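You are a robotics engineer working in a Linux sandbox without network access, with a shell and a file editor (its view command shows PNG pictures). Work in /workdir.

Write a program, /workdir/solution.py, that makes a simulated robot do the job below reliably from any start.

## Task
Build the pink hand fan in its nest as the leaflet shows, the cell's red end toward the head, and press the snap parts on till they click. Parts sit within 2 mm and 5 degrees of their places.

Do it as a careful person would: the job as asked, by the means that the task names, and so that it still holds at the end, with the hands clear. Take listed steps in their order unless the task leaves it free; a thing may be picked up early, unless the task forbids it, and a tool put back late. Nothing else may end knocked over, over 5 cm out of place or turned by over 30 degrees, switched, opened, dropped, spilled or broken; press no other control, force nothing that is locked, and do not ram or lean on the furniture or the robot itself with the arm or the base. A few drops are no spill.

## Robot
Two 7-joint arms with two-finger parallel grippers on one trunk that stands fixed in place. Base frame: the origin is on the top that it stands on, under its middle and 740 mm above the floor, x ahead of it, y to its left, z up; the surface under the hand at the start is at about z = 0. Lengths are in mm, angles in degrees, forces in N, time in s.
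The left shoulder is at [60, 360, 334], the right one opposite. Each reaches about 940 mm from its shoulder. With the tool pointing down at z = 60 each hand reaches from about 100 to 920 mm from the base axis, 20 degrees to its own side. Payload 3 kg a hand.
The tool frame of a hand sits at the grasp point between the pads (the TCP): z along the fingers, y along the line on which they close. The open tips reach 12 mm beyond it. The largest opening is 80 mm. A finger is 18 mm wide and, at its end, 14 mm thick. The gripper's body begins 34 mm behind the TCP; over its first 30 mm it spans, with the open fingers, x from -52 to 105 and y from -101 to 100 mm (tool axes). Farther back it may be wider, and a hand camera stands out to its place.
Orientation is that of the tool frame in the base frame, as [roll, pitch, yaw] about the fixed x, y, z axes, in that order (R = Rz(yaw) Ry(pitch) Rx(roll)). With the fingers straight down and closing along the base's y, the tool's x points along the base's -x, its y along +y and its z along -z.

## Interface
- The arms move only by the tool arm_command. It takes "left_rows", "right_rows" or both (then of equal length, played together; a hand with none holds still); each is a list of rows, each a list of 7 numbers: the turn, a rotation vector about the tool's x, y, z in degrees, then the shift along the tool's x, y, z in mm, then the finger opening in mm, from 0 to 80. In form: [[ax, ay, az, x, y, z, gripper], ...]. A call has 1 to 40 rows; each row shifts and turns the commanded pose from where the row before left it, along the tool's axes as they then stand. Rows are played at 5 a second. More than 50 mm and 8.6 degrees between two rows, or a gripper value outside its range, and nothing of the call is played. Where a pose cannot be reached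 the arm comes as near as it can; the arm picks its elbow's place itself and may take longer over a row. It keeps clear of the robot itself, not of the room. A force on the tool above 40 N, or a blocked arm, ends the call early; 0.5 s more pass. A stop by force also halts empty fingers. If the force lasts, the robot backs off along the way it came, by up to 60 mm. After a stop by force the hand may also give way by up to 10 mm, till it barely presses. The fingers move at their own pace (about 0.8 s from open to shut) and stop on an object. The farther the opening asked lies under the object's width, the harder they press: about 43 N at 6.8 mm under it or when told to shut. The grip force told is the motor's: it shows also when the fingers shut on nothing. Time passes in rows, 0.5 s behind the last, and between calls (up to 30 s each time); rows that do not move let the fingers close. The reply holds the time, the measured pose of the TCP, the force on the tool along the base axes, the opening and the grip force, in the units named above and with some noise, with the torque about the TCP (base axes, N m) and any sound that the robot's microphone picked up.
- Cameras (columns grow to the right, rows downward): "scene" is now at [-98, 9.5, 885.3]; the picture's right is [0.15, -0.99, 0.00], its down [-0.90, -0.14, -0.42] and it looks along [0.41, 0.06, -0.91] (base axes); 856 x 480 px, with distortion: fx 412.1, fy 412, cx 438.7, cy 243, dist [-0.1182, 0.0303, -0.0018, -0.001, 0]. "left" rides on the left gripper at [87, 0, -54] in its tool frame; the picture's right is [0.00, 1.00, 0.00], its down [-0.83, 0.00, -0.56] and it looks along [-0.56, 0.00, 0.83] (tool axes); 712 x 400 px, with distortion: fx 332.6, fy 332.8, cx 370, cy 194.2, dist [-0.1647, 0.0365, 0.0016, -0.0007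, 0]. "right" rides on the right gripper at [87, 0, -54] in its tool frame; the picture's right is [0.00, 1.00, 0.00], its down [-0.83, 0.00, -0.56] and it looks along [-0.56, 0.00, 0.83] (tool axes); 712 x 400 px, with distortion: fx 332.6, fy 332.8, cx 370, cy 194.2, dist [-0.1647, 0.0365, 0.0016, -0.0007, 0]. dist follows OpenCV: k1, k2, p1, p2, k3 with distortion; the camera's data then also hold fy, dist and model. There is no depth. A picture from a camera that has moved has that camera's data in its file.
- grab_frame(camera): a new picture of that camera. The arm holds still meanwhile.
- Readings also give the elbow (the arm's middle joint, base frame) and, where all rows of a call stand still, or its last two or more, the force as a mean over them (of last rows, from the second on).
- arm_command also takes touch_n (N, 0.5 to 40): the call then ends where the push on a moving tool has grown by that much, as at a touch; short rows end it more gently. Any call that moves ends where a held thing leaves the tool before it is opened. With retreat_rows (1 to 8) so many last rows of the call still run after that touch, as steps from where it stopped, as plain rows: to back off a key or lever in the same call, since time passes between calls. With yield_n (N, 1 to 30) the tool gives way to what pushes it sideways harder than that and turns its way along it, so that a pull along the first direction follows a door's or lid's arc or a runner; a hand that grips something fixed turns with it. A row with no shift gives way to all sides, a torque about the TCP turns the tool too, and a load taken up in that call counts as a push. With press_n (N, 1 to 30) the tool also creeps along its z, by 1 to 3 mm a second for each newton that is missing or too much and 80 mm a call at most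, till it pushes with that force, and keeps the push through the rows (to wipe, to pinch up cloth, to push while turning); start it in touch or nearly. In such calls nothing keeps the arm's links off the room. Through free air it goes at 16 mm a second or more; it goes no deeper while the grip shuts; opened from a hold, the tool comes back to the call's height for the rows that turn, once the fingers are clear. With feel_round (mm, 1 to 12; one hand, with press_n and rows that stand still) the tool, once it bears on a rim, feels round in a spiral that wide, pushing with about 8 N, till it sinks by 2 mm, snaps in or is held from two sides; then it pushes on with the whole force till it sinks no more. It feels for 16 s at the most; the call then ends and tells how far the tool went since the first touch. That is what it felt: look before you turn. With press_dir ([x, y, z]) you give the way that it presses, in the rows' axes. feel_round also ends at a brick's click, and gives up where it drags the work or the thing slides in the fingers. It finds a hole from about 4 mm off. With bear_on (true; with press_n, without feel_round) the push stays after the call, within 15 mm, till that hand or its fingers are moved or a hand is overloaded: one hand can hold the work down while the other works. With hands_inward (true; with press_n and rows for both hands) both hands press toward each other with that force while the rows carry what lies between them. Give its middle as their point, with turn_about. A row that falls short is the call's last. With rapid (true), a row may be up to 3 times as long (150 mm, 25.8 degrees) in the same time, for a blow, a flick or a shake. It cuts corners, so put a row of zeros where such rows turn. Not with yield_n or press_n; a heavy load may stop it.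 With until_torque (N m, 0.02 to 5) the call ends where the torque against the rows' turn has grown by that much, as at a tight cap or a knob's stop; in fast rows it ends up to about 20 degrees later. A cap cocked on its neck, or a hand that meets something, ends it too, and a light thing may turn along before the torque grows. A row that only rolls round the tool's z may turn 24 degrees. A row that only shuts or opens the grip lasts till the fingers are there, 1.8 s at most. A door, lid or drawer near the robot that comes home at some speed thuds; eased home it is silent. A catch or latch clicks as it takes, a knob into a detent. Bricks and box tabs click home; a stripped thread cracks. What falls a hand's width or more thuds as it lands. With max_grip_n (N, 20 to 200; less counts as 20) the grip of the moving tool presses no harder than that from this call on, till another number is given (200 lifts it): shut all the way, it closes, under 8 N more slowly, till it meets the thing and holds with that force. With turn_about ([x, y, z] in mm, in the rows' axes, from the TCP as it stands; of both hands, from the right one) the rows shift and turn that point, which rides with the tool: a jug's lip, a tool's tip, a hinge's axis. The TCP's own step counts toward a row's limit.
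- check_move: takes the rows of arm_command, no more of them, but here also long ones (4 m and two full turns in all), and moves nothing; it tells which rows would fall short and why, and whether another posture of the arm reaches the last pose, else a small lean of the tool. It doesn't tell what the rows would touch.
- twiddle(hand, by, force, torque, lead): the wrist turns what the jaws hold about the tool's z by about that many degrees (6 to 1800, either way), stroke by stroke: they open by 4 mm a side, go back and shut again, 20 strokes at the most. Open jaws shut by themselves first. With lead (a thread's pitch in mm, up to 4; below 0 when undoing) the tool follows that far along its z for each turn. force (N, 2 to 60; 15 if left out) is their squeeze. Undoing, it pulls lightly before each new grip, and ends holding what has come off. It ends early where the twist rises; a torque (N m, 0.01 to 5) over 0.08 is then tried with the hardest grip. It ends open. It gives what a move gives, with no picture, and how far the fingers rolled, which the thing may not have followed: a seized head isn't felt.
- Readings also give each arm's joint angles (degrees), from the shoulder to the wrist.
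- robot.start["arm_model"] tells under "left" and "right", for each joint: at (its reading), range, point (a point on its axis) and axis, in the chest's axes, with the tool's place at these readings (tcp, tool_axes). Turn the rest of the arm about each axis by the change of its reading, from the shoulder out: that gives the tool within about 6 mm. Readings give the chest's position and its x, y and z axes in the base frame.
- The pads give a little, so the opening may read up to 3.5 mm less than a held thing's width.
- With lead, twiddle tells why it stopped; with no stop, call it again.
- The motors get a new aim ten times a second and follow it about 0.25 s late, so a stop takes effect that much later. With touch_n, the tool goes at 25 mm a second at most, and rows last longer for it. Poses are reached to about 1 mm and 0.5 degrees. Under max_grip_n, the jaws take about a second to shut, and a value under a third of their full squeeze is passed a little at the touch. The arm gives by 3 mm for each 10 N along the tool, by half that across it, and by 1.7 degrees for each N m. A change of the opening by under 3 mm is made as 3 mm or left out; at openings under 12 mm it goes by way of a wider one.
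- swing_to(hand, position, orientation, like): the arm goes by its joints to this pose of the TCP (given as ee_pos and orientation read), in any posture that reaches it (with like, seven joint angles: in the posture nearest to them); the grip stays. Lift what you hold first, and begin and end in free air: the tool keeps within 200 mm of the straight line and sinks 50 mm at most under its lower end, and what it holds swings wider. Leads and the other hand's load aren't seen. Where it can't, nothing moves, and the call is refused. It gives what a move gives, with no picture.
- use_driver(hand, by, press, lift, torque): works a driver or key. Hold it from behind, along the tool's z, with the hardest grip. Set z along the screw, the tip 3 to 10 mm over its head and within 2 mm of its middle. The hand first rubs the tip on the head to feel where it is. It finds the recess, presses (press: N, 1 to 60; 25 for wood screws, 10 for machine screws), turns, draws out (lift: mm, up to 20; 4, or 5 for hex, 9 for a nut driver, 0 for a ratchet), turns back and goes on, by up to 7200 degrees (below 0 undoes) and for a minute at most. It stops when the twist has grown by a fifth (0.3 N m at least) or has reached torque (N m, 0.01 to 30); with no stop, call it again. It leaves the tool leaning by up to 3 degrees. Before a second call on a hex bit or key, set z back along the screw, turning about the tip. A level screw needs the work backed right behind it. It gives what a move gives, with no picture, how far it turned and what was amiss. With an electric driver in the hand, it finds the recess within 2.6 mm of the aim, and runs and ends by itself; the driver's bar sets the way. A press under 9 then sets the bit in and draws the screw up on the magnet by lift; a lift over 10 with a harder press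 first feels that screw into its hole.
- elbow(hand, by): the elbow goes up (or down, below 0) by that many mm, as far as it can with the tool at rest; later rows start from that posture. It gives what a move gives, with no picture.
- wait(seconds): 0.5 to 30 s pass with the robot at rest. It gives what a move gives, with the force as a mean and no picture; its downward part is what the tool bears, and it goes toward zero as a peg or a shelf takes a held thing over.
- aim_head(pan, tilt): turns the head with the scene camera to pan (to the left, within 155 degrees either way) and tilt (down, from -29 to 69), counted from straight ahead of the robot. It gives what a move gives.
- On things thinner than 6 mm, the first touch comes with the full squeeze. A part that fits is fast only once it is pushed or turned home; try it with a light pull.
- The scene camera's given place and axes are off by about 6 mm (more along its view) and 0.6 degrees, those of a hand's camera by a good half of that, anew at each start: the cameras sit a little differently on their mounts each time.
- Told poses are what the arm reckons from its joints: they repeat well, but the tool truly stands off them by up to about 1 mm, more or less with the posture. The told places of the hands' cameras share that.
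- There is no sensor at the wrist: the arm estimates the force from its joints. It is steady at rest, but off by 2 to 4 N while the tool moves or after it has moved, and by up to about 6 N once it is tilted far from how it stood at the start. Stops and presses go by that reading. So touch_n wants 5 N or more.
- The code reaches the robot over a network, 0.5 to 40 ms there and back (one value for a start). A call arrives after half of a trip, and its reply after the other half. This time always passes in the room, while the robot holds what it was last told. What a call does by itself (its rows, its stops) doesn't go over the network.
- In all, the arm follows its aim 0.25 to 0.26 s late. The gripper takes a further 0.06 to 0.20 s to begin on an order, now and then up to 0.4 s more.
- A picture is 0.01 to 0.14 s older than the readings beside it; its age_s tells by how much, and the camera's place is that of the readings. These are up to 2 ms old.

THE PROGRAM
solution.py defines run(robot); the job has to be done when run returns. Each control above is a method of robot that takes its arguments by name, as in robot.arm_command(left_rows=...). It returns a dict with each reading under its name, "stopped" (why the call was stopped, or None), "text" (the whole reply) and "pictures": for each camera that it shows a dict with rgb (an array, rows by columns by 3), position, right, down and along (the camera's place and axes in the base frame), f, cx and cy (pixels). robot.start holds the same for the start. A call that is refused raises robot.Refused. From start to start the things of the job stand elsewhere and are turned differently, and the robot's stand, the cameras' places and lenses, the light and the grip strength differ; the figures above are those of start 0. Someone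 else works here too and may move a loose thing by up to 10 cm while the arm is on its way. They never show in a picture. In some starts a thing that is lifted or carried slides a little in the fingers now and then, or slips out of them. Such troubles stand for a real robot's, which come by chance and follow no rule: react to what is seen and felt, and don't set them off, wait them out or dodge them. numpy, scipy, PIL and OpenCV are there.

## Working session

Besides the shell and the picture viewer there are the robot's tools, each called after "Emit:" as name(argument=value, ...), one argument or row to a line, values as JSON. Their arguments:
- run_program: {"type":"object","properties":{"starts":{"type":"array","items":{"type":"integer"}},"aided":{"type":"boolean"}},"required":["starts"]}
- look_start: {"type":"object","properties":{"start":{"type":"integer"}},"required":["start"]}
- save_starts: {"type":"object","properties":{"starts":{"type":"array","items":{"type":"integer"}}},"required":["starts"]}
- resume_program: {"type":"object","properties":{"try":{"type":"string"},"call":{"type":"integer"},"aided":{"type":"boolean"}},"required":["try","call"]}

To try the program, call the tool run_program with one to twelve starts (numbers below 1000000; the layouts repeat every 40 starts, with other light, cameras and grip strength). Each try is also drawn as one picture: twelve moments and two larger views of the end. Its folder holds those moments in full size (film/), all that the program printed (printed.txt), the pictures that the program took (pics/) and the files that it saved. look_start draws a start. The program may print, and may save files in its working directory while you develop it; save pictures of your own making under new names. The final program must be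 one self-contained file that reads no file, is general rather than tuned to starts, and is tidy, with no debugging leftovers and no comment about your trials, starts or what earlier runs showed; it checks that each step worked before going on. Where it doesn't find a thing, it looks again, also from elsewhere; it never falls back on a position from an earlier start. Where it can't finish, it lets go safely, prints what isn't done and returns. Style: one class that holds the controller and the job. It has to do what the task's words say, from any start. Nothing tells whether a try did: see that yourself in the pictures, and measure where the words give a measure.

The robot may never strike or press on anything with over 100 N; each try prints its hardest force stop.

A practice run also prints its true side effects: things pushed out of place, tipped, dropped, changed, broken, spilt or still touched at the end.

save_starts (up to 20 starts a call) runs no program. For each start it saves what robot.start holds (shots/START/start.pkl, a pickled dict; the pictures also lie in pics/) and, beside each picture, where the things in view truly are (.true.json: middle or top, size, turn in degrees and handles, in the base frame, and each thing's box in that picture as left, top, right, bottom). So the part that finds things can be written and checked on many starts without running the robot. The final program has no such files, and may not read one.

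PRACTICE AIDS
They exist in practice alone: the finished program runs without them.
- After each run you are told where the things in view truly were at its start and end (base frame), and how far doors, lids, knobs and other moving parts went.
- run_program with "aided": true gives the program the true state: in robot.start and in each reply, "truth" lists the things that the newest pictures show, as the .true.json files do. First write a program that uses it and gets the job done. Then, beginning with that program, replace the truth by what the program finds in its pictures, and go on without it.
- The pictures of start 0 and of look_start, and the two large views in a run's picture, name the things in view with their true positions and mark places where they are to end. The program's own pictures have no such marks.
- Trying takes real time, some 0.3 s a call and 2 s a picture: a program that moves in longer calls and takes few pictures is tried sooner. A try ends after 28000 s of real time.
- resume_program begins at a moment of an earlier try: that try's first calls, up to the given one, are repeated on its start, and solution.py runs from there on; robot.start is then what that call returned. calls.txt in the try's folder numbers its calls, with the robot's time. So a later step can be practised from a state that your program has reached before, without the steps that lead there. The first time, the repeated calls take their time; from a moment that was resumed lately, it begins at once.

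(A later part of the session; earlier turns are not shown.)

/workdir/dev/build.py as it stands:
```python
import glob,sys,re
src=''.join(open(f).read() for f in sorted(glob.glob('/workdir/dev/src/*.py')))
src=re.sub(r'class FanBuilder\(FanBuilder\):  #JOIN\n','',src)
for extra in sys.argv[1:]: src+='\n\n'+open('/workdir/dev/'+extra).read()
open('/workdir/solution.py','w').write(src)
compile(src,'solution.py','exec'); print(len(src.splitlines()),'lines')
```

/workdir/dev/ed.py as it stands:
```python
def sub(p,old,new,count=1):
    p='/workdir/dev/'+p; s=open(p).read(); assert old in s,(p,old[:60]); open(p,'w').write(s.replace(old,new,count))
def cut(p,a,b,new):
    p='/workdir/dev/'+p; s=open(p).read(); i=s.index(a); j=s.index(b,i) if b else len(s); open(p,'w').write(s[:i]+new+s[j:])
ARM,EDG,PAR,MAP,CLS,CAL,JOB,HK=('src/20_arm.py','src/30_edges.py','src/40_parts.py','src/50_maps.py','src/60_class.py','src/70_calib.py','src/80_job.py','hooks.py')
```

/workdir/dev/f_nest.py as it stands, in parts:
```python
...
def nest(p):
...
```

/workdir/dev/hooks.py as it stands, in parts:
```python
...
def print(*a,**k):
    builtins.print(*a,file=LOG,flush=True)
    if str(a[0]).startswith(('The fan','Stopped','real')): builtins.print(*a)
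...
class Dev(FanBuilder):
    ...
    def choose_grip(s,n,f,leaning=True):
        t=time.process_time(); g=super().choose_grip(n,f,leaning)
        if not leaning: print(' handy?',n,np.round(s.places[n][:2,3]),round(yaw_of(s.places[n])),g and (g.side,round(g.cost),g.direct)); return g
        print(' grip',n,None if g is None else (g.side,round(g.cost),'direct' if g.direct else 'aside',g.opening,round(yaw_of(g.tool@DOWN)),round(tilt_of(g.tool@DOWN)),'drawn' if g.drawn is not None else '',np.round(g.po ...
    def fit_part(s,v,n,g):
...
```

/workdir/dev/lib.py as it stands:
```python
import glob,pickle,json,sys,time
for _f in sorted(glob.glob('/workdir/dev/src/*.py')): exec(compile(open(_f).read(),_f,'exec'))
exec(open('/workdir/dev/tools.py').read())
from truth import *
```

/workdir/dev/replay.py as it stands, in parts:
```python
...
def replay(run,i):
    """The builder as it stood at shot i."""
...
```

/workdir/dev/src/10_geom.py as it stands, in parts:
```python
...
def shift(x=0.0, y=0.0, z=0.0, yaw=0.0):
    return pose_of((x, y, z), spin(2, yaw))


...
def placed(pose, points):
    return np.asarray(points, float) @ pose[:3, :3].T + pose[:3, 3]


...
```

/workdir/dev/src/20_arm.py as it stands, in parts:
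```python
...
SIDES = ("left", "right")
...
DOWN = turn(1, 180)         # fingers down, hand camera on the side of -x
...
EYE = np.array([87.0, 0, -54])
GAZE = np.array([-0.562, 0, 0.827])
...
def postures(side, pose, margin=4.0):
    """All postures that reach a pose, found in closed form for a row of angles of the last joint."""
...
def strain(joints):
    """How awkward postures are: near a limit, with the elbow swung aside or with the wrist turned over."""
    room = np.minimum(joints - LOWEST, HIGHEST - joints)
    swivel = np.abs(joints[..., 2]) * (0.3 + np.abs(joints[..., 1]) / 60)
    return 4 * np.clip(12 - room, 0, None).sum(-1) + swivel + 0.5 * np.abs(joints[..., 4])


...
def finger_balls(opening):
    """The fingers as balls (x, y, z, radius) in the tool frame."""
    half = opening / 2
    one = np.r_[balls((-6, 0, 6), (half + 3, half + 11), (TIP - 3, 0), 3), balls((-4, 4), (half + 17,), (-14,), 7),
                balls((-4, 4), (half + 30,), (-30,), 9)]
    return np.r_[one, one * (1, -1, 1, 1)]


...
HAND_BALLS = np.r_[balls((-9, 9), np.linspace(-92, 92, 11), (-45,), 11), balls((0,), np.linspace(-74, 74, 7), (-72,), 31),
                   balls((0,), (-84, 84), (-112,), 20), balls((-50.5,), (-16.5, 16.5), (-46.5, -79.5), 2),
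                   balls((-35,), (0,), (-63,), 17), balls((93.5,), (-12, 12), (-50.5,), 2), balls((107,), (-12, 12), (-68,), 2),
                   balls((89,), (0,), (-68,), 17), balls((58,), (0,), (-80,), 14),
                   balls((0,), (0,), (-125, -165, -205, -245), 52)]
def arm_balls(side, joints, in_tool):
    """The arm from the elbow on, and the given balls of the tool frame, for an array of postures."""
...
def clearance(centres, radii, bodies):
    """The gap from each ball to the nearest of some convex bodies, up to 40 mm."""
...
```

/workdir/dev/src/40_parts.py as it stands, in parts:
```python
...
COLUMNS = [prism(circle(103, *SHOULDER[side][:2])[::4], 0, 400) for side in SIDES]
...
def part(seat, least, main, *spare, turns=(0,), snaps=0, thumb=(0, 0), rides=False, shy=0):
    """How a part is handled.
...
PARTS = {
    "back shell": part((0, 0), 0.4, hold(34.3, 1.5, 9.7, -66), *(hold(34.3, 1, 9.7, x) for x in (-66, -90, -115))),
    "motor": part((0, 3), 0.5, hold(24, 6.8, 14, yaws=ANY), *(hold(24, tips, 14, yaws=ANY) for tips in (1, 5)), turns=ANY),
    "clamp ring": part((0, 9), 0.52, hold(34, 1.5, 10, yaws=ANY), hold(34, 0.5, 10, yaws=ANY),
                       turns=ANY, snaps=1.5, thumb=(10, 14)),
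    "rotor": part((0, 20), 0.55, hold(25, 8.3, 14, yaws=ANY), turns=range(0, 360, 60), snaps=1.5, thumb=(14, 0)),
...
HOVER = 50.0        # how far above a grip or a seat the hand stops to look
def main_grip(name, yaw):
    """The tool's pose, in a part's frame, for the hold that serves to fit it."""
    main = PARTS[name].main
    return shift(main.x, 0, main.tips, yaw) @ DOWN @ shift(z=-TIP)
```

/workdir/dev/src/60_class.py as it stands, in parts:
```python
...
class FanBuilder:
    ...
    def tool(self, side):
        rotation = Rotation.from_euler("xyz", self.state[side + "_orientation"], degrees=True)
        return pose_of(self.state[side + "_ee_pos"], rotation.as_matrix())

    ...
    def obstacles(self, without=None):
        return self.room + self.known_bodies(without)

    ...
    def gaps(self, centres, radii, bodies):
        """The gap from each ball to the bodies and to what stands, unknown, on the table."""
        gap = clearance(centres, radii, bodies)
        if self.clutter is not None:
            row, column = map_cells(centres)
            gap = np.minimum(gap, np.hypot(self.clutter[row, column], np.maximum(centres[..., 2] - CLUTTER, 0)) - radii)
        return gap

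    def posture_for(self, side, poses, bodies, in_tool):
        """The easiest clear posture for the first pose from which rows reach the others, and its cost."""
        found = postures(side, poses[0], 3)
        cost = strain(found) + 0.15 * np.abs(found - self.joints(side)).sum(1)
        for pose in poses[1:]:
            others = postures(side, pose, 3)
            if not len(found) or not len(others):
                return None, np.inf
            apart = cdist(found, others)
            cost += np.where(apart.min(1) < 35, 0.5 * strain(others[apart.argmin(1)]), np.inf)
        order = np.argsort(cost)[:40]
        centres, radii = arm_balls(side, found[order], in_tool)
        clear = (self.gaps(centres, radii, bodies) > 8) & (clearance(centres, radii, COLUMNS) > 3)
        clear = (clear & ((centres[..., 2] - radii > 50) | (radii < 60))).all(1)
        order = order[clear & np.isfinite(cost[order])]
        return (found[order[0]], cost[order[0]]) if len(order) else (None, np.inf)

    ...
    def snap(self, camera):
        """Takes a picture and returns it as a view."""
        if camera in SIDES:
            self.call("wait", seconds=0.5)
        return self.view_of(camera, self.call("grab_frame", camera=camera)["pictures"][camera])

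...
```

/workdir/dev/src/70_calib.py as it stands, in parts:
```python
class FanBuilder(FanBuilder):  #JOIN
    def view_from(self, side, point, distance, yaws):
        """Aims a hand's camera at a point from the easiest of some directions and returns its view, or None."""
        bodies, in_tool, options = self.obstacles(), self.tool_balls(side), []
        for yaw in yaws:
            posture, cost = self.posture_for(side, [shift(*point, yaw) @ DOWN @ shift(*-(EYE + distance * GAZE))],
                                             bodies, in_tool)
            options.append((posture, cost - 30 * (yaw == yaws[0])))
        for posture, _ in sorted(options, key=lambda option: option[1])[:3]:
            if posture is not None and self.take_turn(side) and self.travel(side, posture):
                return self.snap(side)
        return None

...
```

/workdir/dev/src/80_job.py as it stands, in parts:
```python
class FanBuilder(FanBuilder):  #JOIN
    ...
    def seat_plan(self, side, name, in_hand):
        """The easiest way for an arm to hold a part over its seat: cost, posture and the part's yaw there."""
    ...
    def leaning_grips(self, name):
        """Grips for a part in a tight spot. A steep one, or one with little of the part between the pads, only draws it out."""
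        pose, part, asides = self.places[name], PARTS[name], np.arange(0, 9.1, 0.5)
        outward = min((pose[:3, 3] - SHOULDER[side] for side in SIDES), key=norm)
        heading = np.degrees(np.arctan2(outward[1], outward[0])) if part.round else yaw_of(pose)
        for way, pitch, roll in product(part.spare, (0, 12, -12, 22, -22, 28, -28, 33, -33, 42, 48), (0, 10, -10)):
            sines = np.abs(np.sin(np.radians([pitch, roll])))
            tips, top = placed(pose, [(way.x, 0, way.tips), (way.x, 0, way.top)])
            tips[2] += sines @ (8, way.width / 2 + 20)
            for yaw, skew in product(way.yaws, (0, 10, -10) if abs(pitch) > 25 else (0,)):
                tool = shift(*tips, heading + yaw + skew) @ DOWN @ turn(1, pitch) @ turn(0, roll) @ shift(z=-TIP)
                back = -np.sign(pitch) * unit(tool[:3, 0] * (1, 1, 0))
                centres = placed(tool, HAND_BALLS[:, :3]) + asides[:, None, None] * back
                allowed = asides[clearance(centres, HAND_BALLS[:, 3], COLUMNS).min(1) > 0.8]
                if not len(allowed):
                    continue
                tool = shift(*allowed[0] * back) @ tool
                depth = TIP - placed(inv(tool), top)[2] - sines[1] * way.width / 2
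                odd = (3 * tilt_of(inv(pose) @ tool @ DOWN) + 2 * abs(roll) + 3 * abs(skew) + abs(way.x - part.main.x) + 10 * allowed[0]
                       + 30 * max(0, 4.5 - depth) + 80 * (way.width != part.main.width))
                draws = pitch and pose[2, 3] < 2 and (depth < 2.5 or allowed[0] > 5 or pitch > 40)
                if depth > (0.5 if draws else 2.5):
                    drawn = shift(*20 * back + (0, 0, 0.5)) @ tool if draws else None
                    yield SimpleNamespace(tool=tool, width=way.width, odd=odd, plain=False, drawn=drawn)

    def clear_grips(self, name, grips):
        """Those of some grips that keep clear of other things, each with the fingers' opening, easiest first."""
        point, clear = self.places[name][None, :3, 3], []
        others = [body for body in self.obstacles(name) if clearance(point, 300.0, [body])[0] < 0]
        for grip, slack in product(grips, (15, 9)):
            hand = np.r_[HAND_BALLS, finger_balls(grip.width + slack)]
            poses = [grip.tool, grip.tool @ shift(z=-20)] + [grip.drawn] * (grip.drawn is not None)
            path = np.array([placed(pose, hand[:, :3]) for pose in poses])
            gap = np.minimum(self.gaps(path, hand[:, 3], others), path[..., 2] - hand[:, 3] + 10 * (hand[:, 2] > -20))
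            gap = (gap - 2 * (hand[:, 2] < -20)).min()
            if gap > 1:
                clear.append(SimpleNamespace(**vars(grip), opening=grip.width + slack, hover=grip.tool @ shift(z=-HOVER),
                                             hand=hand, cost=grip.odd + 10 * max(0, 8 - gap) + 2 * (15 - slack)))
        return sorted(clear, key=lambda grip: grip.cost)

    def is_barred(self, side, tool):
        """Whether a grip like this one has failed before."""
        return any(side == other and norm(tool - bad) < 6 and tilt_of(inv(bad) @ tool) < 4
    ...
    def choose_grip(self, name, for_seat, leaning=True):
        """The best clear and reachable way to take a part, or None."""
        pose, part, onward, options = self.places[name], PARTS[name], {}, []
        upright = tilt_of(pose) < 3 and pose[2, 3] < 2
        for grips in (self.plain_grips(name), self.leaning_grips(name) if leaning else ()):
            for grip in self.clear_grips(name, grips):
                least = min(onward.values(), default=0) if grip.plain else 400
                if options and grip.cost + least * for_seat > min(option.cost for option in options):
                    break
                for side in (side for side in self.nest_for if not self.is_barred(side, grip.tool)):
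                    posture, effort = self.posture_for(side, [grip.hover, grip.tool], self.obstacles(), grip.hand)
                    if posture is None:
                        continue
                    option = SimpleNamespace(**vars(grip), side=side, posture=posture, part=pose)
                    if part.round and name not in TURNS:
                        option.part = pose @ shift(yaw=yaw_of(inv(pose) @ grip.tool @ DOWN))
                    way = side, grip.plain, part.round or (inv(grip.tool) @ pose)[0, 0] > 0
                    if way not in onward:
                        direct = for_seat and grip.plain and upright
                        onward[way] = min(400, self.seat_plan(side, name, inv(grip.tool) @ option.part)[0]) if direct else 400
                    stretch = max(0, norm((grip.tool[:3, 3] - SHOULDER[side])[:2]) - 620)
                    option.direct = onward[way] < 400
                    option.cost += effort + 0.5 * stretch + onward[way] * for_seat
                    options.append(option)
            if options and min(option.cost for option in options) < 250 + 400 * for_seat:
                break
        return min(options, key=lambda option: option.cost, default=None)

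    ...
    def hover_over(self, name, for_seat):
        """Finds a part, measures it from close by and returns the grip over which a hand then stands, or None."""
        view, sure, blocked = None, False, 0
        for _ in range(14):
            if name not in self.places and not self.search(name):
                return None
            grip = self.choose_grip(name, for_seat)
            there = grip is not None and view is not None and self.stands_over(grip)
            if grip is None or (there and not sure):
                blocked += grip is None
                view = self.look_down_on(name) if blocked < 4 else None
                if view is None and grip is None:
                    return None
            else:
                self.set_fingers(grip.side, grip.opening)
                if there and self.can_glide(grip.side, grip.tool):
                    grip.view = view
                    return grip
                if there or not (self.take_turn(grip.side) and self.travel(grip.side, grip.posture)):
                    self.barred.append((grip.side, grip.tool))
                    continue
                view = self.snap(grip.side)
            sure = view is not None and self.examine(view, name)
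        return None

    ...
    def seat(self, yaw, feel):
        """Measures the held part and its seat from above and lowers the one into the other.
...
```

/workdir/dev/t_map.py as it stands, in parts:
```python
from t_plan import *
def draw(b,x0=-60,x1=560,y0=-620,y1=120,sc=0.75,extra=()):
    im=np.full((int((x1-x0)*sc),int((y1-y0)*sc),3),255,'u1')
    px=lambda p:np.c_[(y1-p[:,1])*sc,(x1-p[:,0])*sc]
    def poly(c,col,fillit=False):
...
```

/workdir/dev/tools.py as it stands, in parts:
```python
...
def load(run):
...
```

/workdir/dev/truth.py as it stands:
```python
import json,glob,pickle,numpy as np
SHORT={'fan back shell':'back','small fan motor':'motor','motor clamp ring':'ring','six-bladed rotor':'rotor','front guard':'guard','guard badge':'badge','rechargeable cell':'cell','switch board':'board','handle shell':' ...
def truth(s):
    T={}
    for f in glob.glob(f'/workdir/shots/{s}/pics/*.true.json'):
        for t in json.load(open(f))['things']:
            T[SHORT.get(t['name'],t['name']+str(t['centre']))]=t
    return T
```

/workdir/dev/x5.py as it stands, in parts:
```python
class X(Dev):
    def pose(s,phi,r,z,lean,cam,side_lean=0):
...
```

View /workdir/pics/a.png

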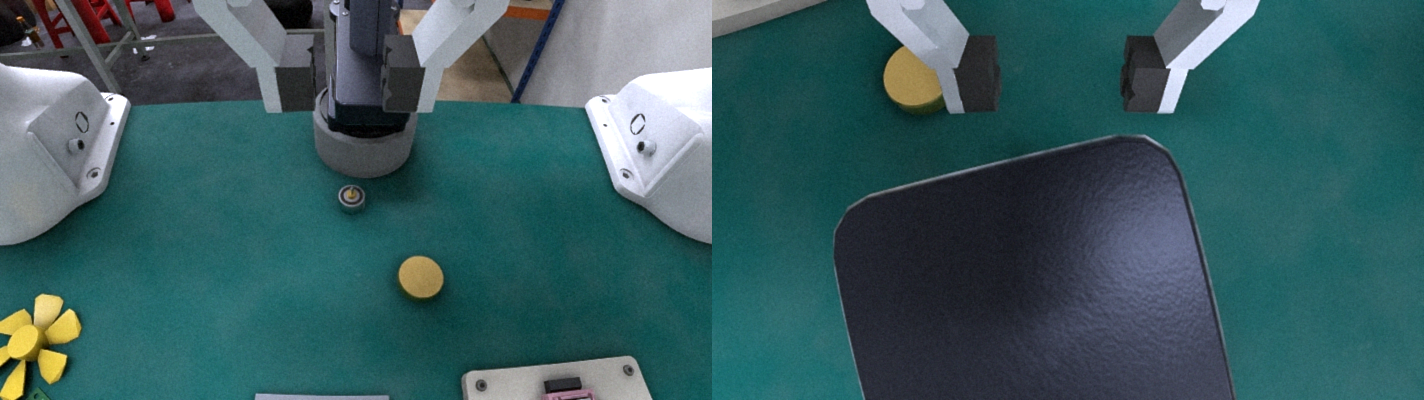

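```bash
cd /workdir; grep -v "handy?" runs/024_start67/log.txt | cut -c1-170 | head -60; cd dev; cat > t_r67.py <<'E'
from replay import *
S=load('024_start67'); i=[k for k,v in enumerate(S) if v.tag=='hover cell' and 'badge' in v.built][0]
b,S=replay('024_start67',i); print(list(b.nest_for),b.built)
name='cell'
for side in SIDES:
  for yaw in (0,180):
    ih=inv(main_grip(name,yaw)); goal=b.nest@b.fan@PARTS[name].seat@inv(ih); it=np.r_[HAND_BALLS,finger_balls(18)]
    P=postures(side,shift(z=HOVER)@goal,3); Q=postures(side,goal,3)
    print(side,yaw,len(P),len(Q),b.seat_plan(side,name,ih)[:2])
    if len(P):
        c,r=arm_balls(side,P[np.argsort(strain(P))[:3]],it); g=b.gaps(c,r,b.obstacles(name)); print(P[np.argsort(strain(P))[:3]].round(),g.min(1),c[0,g[0].argmin()],r[g[0].argmin()],clearance(c,r,COLUMNS).min(1))
E
python t_r67.py
```

```text
  swing left [418. 423.  92.] [  2.   2. -12. 162.   1.  16.  79.] [ 8.  0. -8. -0.  1.  0. -1.] None
calib left [ 86.05   4.18 -53.68 -26.9  -26.85  87.14] [412.84 429.72   0.01] [0.95 1.   1.14] 30.1
calib right [ 86.4    0.2  -51.8  -26.89 -26.78  87.05] None [0.93 1.   1.16] 39.9
survey 23 shell(283,616) guard(509,816) rotor(557,118) badge(165,142) rest(207,266) ring(357,18) button(347,248) cell(345,384) board(261,240)
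--- move aside cell {}
 grip cell ('left', 252, 'aside', 80, 0, 12, '', [22, 1, -26, 166, -1, 25, -3]) 2.0
  swing left [358. 384.  74.] [ 22.   1. -26. 166.  -1.  25.  -3.] [-10.  -0.  10.  -0.  -1.  -0.   0.] None
 fit cell [339.75 378.39   9.66] -87 tilt 3 0.95 104
 grip cell ('left', 217, 'aside', 27, -87, 3, '', [12, 16, -27, 147, -152, -21, 53]) 0.1
 fit cell [339.27 377.43   8.29] -86 tilt 2 0.88 97
 grip cell ('left', 175, 'aside', 33, -86, 2, '', [15, 16, -29, 148, -152, -21, 55]) 0.1
 take True 38 16.6 28.1
  REFUSED swing_to left [438. 305.  69.] [16, 16, -30, 148, -151, -21, 54] [9, 9, -1, 159, 1, 12, 53] it found no way there; nothing
  REFUSED swing_to left [463. 289.  83.] [16, 16, -30, 148, -151, -21, 54] [12, 12, -15, 153, -75, -4, 54] it found no way there; nothing
 lower -0.8 [[-0.1, 0.1, -0.3], [0.1, 0.0, 0.1], [-0.4, 0.0, 7.2]] [0.4 0.3 1.5] 46
 aside cell True [437.56 304.81  45.21]
--- move aside switch board {'only_if_askew': True}
 grip switch board ('left', 241, 'aside', 27, 0, 28, '', [11, 5, 12, 163, 15, 39, 9]) 2.0
 fit switch board [255.68 238.62   4.48] 162 tilt 12 0.97 71
 grip switch board ('left', 163, 'aside', 27, -18, 28, '', [14, 4, 13, 162, 6, 41, 5]) 1.7
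 take True 59 11.1 27.7
 lower -0.3 [[-0.1, 0.3, 0.5], [-0.5, 0.4, 0.3], [-0.5, 0.3, 7.7]] [0.7 0.3 1.3] 65
 aside switch board True [387.39 230.03 179.92]
===== back shell 67 148.5
 grip back shell ('left', 268, 'direct', 49.3, -9, 0, '', [-42, 10, 1, 159, -1, 11, -49]) 0.1
 fit back shell [278.01 613.78   0.02] 172 tilt 0 0.71 105
 grip back shell ('left', 243, 'direct', 49.3, -8, 0, '', [-40, 9, 0, 160, 0, 11, -49]) 0.1
 gripped [0.52 0.08 0.03 0.11] ('TRUE', [7.5, 0.5, 3.8], 0, 0)
 take True 80 33.3 27.5
  REFUSED swing_to left [346. 430.  74.] [-40, 1, -1, 161, 0, 18, -49] [13, 19, -34, 145, -151, -22, -47] it found no way there; nothing
  REFUSED swing_to left [346. 430.  74.] [-15, 10, -16, 153, -75, -2, -48] [13, 19, -34, 145, -151, -22, -47] it found no way there; nothing
 slide True [ 0.  0. -0.] [0.55 0.55 0.55 0.55] ('TRUE', [7.7, 0.1, 3.7], 0, 0)
 fan [ 0. -0.  0. -0.] [0. 0. 0.]
 lower -0.0 [[-0.3, 0.0, 0.4], [-0.3, 0.0, -0.0], [0.0, -0.4, 3.0]] [ 0.1 -0.7  1.1] 91
 press False -0.0/6 -0.1/8 -0.1/11 -0.2/18 -0.1/1 [ 0.11 -0.48]
 insert True ([354.0, 430.0, 20.0], [10.0, 30.0], -90.0, 0)
===== motor 98 188.2
 search motor
survey 101 guard(509,816) rotor(557,118) badge(165,142) rest(207,266) ring(355,18) button(347,248) cell(439,314) board(387,230)
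  swing left [201. 830. 194.] [-79.   2.   6. 138.  -0.  39. -73.] [ 14.   0. -14.  -0.   1.   0.  -1.] None
 search -> True
 grip motor ('left', 505, 'aside', 39, 142, 12, '', [76, 29, -2, 125, -22, 17, -123]) 2.2
 fit motor [ 221.16 -222.63   -0.47] 4 tilt 20 0.31 49
 fit motor [ 227.17 -220.33   11.16] 5 tilt 21 0.36 56
 unsure motor False
 search motor
survey 134 guard(509,816) rotor(557,118) badge(165,142) rest(207,266) ring(355,18) button(347,248) cell(439,314) board(387,230)
  swing left [201. 830. 194.] [-79.   2.   6. 138.  -0.  39. -73.] [ 15.   0. -15.   0.   1.   0.  -1.] None
  swing left [391.  30. 194.] [ 49.  -1.  -4. 143.  -0.  38.  45.] [-8. -0.  8.  0. -0.  0.  0.] None
  route left [ 83. 661. 194.] 3 0 0.4
 search -> True
 grip motor ('left', 603, 'aside', 39, 44, 42, 'drawn', [-38, 9, -5, 162, 1, 50, -1]) 5.5
 fit motor [170.   467.73  -0.  ] 0 tilt 0 0.9 156
 grip motor ('left', 556, 'aside', 39, 44, 42, 'drawn', [-38, 9, -5, 163, 1, 50, -1]) 3.7
 take False 182 38.9 0.1
 grip motor ('left', 554, 'aside', 39, 24, 33, '', [-39, 3, 1, 168, -11, 42, -3]) 6.5
 fit motor [184.99 481.68  -0.  ] 0 tilt 0 0.9 155
 grip motor ('left', 549, 'aside', 39, 24, 33, '', [-39, 3, 1, 168, -11, 42, -3]) 6.5
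 take True 193 22.6 28.3
 lower -0.1 [[-0.8, -0.0, 0.0], [0.6, -0.4, -0.1], [0.4, -0.2, 7.9]] [1.3 0.  1.2] 199
['left'] ['back shell', 'motor', 'clamp ring', 'rotor', 'front guard', 'badge']
left 0 88 140 (np.float64(inf), None)
[[ -56.   12.   48.  156.  151.  -18. -161.]
 [ -58.   12.   50.  156.  149.  -19. -159.]
 [ -60.   13.   53.  156.  148.  -19. -157.]] [40. 40. 40.] [177.16 424.91 631.86] 85.0 [27.52 27.52 27.52]
left 180 107 151 (np.float64(inf), None)
[[  22.   12.  -48.  156. -151.  -18.  -53.]
 [ -56.   12.   48.  156.  151.  -18.   19.]
 [  24.   12.  -50.  156. -150.  -19.  -55.]] [40. 40. 40.] [193.29 372.37 631.9 ] 85.0 [40. 40. 40.]
right 0 0 0 (np.float64(inf), None)
right 180 0 0 (np.float64(inf), None)
```

```bash
cd /workdir; dev/tl 022 45 "===== cell" 22 | grep -v handy | cut -c1-140; cd dev; cat >> t_r67.py <<'E'
side='left'
for yaw in (0,180):
    ih=inv(main_grip(name,yaw)); goal=b.nest@b.fan@PARTS[name].seat@inv(ih)
    P=postures(side,shift(z=HOVER)@goal,3); Q=postures(side,goal,3); D=cdist(P,Q); o=np.argsort(strain(P))[:4]
    print(goal[:3,3]); 
    for i in o: print(P[i].round(),Q[D[i].argmin()].round(),D[i].min().round())
    c,r=arm_balls(side,P[o],it); print((c[...,2]-r)[:,r>=60].min(1), b.gaps(c,r,b.obstacles(name)).min(1))
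    print(b.posture_for(side,[shift(z=HOVER)@goal,goal],b.obstacles(name),it))
E
python t_r67.py | tail -16
```

```text
===== cell 278 393.3
 grip cell ('right', 483, 'aside', 33, -171, 0, '', [75, 10, 2, 159, -2, 11, -111]) 1.4
 fit cell [123.7    6.25   0.  ] -171 tilt 0 0.99 107
 grip cell ('right', 416, 'aside', 33, -171, 0, '', [79, 10, 0, 159, 0, 11, -111]) 1.1
 take True 289 16.7 37.1
 lower 0.1 [[0.2, -0.5, -0.4], [0.4, -0.1, -0.0], [0.3, -0.2, 8.1]] [ 2.4 -1.1 -0.2] 295
 aside cell True [238.3   30.15 179.93]
 grip cell ('right', 57, 'direct', 33, 180, 0, '', [66, 14, -1, 150, 1, 16, -115]) 0.1
 fit cell [238.53  35.51   0.  ] 180 tilt 0 0.99 108
 grip cell ('right', 57, 'direct', 33, 180, 0, '', [63, 14, 2, 149, -2, 17, -113]) 0.1
 gripped [-0.29  0.02 -0.03 -0.01] ('TRUE', [-0.5, 0.4, 9.9], 34, 0)
 take True 310 16.4 36.3
 slide True [ 0.  0. -0.] [0.56 0.57 0.57 0.57] ('TRUE', [-0.4, -0.1, 10.5], 34, 0)
 fan [-0.09 -0.18  0.31 -0.04] [0.7  0.08 0.02]
 lower 4.6 [[0.2, 0.8, 0.3], [0.3, -0.3, -0.3], [-0.1, -0.0, 7.6]] [ 1.4 -0.6 -1.3] 318
 press True 4.3/1 4.3/2 4.3/6 3.2/5 1.2/4 0.7/1 [ 0.27 -0.01]
 insert True ([287.0, 330.0, 24.0], [12.0, 37.0], -90.0, 34)
===== switch board 326 457.6
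 grip switch board ('right', 48, 'direct', 27, 133, 0, '', [56, 23, 0, 134, 0, 23, -77]) 0.2
 fit switch board [343.24  66.87  -0.  ] 140 tilt 0 0.99 67
 grip switch board ('right', 49, 'direct', 27, 140, 0, '', [56, 23, 1, 134, -1, 23, -83]) 0.1
right 0 0 0 (np.float64(inf), None)
right 180 0 0 (np.float64(inf), None)
[286.38 429.41  33.31]
[ -56.   12.   48.  156.  151.  -18. -161.] [ -23.   18.   17.  155.  144.   -9. -151.] 49.0
[ -58.   12.   50.  156.  149.  -19. -159.] [ -23.   18.   18.  155.  142.   -9. -149.] 51.0
[ -60.   13.   53.  156.  148.  -19. -157.] [ -23.   18.   18.  156.  141.   -9. -147.] 53.0
[ -55.   12.   46.  156.  153.  -18. -163.] [ -22.   18.   16.  155.  147.   -9. -155.] 47.0
[225.3 225.3 225.3 225.3] [40. 40. 40. 40.]
(None, inf)
[286.38 429.41  33.31]
[  22.   12.  -48.  156. -151.  -18.  -53.] [ -11.   18.  -17.  155. -144.   -9.  -63.] 48.0
[-56.  12.  48. 156. 151. -18.  19.] [-23.  18.  17. 155. 144.  -9.  29.] 49.0
[  24.   12.  -50.  156. -150.  -19.  -55.] [ -11.   18.  -18.  155. -143.   -9.  -65.] 50.0
[-58.  12.  50. 156. 149. -19.  21.] [-23.  18.  18. 155. 142.  -9.  31.] 51.0
[225.29 225.3  225.29 225.3 ] [40. 40. 40. 40.]
(None, inf)
```

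```bash
cd /workdir/dev; cat > t_x.py <<'E'
from lib import *
goal=shift(286.4,429.4,33.3,180)@DOWN
for dz in (50,25,0):
    P=postures('left',shift(z=dz)@goal,0); P=P[(P[:,1]>0)&(P[:,4]<0)]; print(dz,len(P)); print(P[::4].round())
E
python t_x.py
```

```text
50 31
[[  51.   31.  -83.  164. -109.  -33.  -99.]
 [  47.   24.  -79.  162. -117.  -26.  -91.]
 [  43.   20.  -75.  161. -125.  -23.  -83.]
 [  39.   17.  -69.  159. -132.  -21.  -75.]
 [  33.   14.  -62.  158. -139.  -20.  -67.]
 [  27.   13.  -54.  157. -146.  -19.  -59.]
 [  20.   12.  -46.  156. -153.  -18.  -51.]
 [  13.   11.  -36.  155. -159.  -18.  -43.]]
25 39
[[-120.   17.   76.  174.  -83.   16. -141.]
 [  38.   26.  -70.  165. -102.  -25. -107.]
 [  30.   20.  -63.  163. -111.  -19.  -99.]
 [  24.   18.  -56.  162. -119.  -17.  -91.]
 [  18.   16.  -50.  160. -126.  -16.  -83.]
 [  13.   16.  -44.  158. -133.  -15.  -75.]
 [   8.   15.  -37.  157. -140.  -14.  -67.]
 [   4.   15.  -31.  156. -147.  -14.  -59.]
 [  -0.   14.  -25.  155. -153.  -14.  -51.]
 [  -4.   14.  -19.  154. -159.  -13.  -43.]]
0 68
[[  11.   15.  -44.  174.  -66.  -12. -147.]
 [  13.   17.  -47.  172.  -74.  -13. -139.]
 [  20.   21.  -53.  170.  -81.  -17. -131.]
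 [  35.   34.  -64.  168.  -83.  -31. -123.]
 [-133.   66.   69.  172. -108.   63. -141.]
 [-117.   37.   67.  170. -101.   34. -133.]
 [ -72.   14.   30.  168.  -97.    7. -125.]
 [ -24.   13.  -14.  166. -100.   -3. -117.]
 [ -13.   15.  -23.  164. -106.   -6. -109.]
 [ -10.   16.  -25.  163. -113.   -7. -101.]
 [  -9.   17.  -25.  161. -120.   -8.  -93.]
 [  -9.   17.  -23.  159. -126.   -8.  -85.]
 [ -10.   18.  -21.  158. -133.   -9.  -77.]
 [ -11.   18.  -19.  156. -139.   -9.  -69.]
 [ -12.   18.  -16.  155. -146.   -9.  -61.]
 [ -12.   19.  -13.  154. -152.   -9.  -53.]
 [ -13.   19.  -11.  153. -158.   -9.  -45.]]
```

```bash
cd /workdir/dev; python - <<'E'
from ed import *
sub(CLS,"            apart = cdist(found, others)\n","            apart = cdist(found, others, w=(0.2, 1, 0.2, 1, 1, 1, 1))\n")
sub(CAL,'''    def view_from(self, side, point, distance, yaws):''','''    def is_hidden(self, point, tool):
        """Whether something in the room stands between a point and the camera of a hand at this pose."""
        return clearance(np.linspace(placed(tool, EYE), point, 30), 3.0, self.room).min() < 0

    def view_from(self, side, point, distance, yaws):''')
sub(CAL,'''            posture, cost = self.posture_for(side, [shift(*point, yaw) @ DOWN @ shift(*-(EYE + distance * GAZE))],
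                                             bodies, in_tool)
            options.append((posture, cost - 30 * (yaw == yaws[0])))
''','''            tool = shift(*point, yaw) @ DOWN @ shift(*-(EYE + distance * GAZE))
            posture, cost = self.posture_for(side, [tool], bodies, in_tool)
            options.append((posture, cost - 30 * (yaw == yaws[0]) + 500 * self.is_hidden(point, tool)))
''')
sub(JOB,'''            if gap > 1:
                clear.append(SimpleNamespace(**vars(grip), opening=grip.width + slack, hover=grip.tool @ shift(z=-HOVER),
                                             hand=hand, cost=grip.odd + 10 * max(0, 8 - gap) + 2 * (15 - slack)))
''','''            if gap > 1:
                hover = grip.tool @ shift(z=-HOVER)
                blind = self.is_hidden(grip.tool[:3, 3], hover)
                cost = grip.odd + 10 * max(0, 8 - gap) + 2 * (15 - slack) + 100 * blind
                clear.append(SimpleNamespace(**vars(grip), opening=grip.width + slack, hover=hover, hand=hand,
                                             blind=blind, cost=cost))
''')
sub(JOB,'''                    way = side, grip.plain, part.round or (inv(grip.tool) @ pose)[0, 0] > 0
                    if way not in onward:
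                        direct = for_seat and grip.plain and upright
''','''                    direct = for_seat and upright and grip.plain and not grip.blind
                    way = side, direct, part.round or (inv(grip.tool) @ pose)[0, 0] > 0
                    if way not in onward:
''')
sub(JOB,"            if grip is None or (there and not sure):","            if grip is None or (not sure and (there or grip.blind)):")
sub(JOB,'''                    continue
                view = self.snap(grip.side)
''','''                    continue
                if grip.blind:
                    continue
                view = self.snap(grip.side)
''')
sub(HK,"'drawn' if g.drawn is not None else '',","'drawn' if g.drawn is not None else '','blind' if g.blind else '',")
E
python t_r67.py | tail -2; cd ..
for f in runs/02[24]_*/log.txt runs/018_*/log.txt; do grep -A7 -m3 "left the tool" $f | grep -E "left the tool|^ fit|unsure" | grep -v "^  swing" | sed "s|^|$(basename $(dirname $f)) |" | sed 's/(.* hand): the held.*//' | cut -c1-120; done
```

```text
[225.29 225.3  225.29 225.3 ] [40. 40. 40. 40.]
(array([  21.85,   11.84,  -47.77,  155.74, -151.19,  -18.39,  -53.  ]), np.float64(217.76008407715855))
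022_start44   STOP 385 arm_command stopped in row 4 
022_start51   STOP 53 swing_to stopped 
022_start51  fit cell [409.5  -64.95   4.65] -113 tilt 8 0.98 90
022_start51  fit cell [409.58 -64.86   4.92] -113 tilt 8 0.98 108
022_start51   STOP 282 arm_command stopped in row 4 
022_start51  fit cell [410.94 -94.39  -0.  ] -135 tilt 0 0.95 104
022_start53   STOP 57 swing_to stopped 
022_start53  fit cell [352.73 -32.66   8.94] 79 tilt 1 1.0 108
022_start53  fit cell [352.74 -33.76   9.16] 79 tilt 2 0.93 100
024_start69   STOP 113 swing_to stopped 
024_start69  fit back shell [371.15  95.35  14.12] 9 tilt 13 0.96 160
024_start69  fit back shell [370.29  95.86  14.05] 9 tilt 13 0.97 138
018_start25   STOP 141 arm_command stopped in row 4 
018_start25  fit motor [ 262.37 -220.64   -0.  ] 0 tilt 0 0.96 152
018_start32   STOP 129 arm_command stopped in row 2 
018_start32  fit back shell [283.33 156.53  17.34] -133 tilt 21 0.88 101
018_start32  fit back shell [283.68 156.84  17.15] -133 tilt 20 0.96 145
018_start35   STOP 341 swing_to stopped 
018_start35  fit handle shell [189.32 107.74   7.37] 143 tilt 18 0.77 63
018_start35  fit handle shell [188.19 114.21   5.68] 143 tilt 7 0.64 58
018_start35  fit handle shell [187.5  112.22   7.29] 143 tilt 7 0.74 67
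018_start37   STOP 97 arm_command stopped in row 4 
018_start37  fit back shell [306.78 198.67   3.77] 45 tilt 3 0.97 143
```

```bash
cd /workdir; python dev/build.py hooks.py; rm -rf keep/src_025; cp -r dev/src keep/src_025; cat > dev/sm <<'E'
#!/bin/bash
# sm RUN: notable lines of each start
for f in /workdir/runs/$1_start*/log.txt; do echo "## $(basename $(dirname $f))"; grep -E "STOP|REFUSED|None [0-9]|unsure|search ->|False|FEEL|HEARD|^Stopped|Trace|Error" $f | grep -vE "^ press False|handy|^  swing|move aside" | sed -E 's/\((left|right) hand\)//; s/; the commanded.*//; s/\(the readings.*//; s/\] \[.*it found no.*/]/' | cut -c1-110 | uniq | head -${2:-10}; done
E
chmod +x dev/sm
```

```text
1623 lines
```

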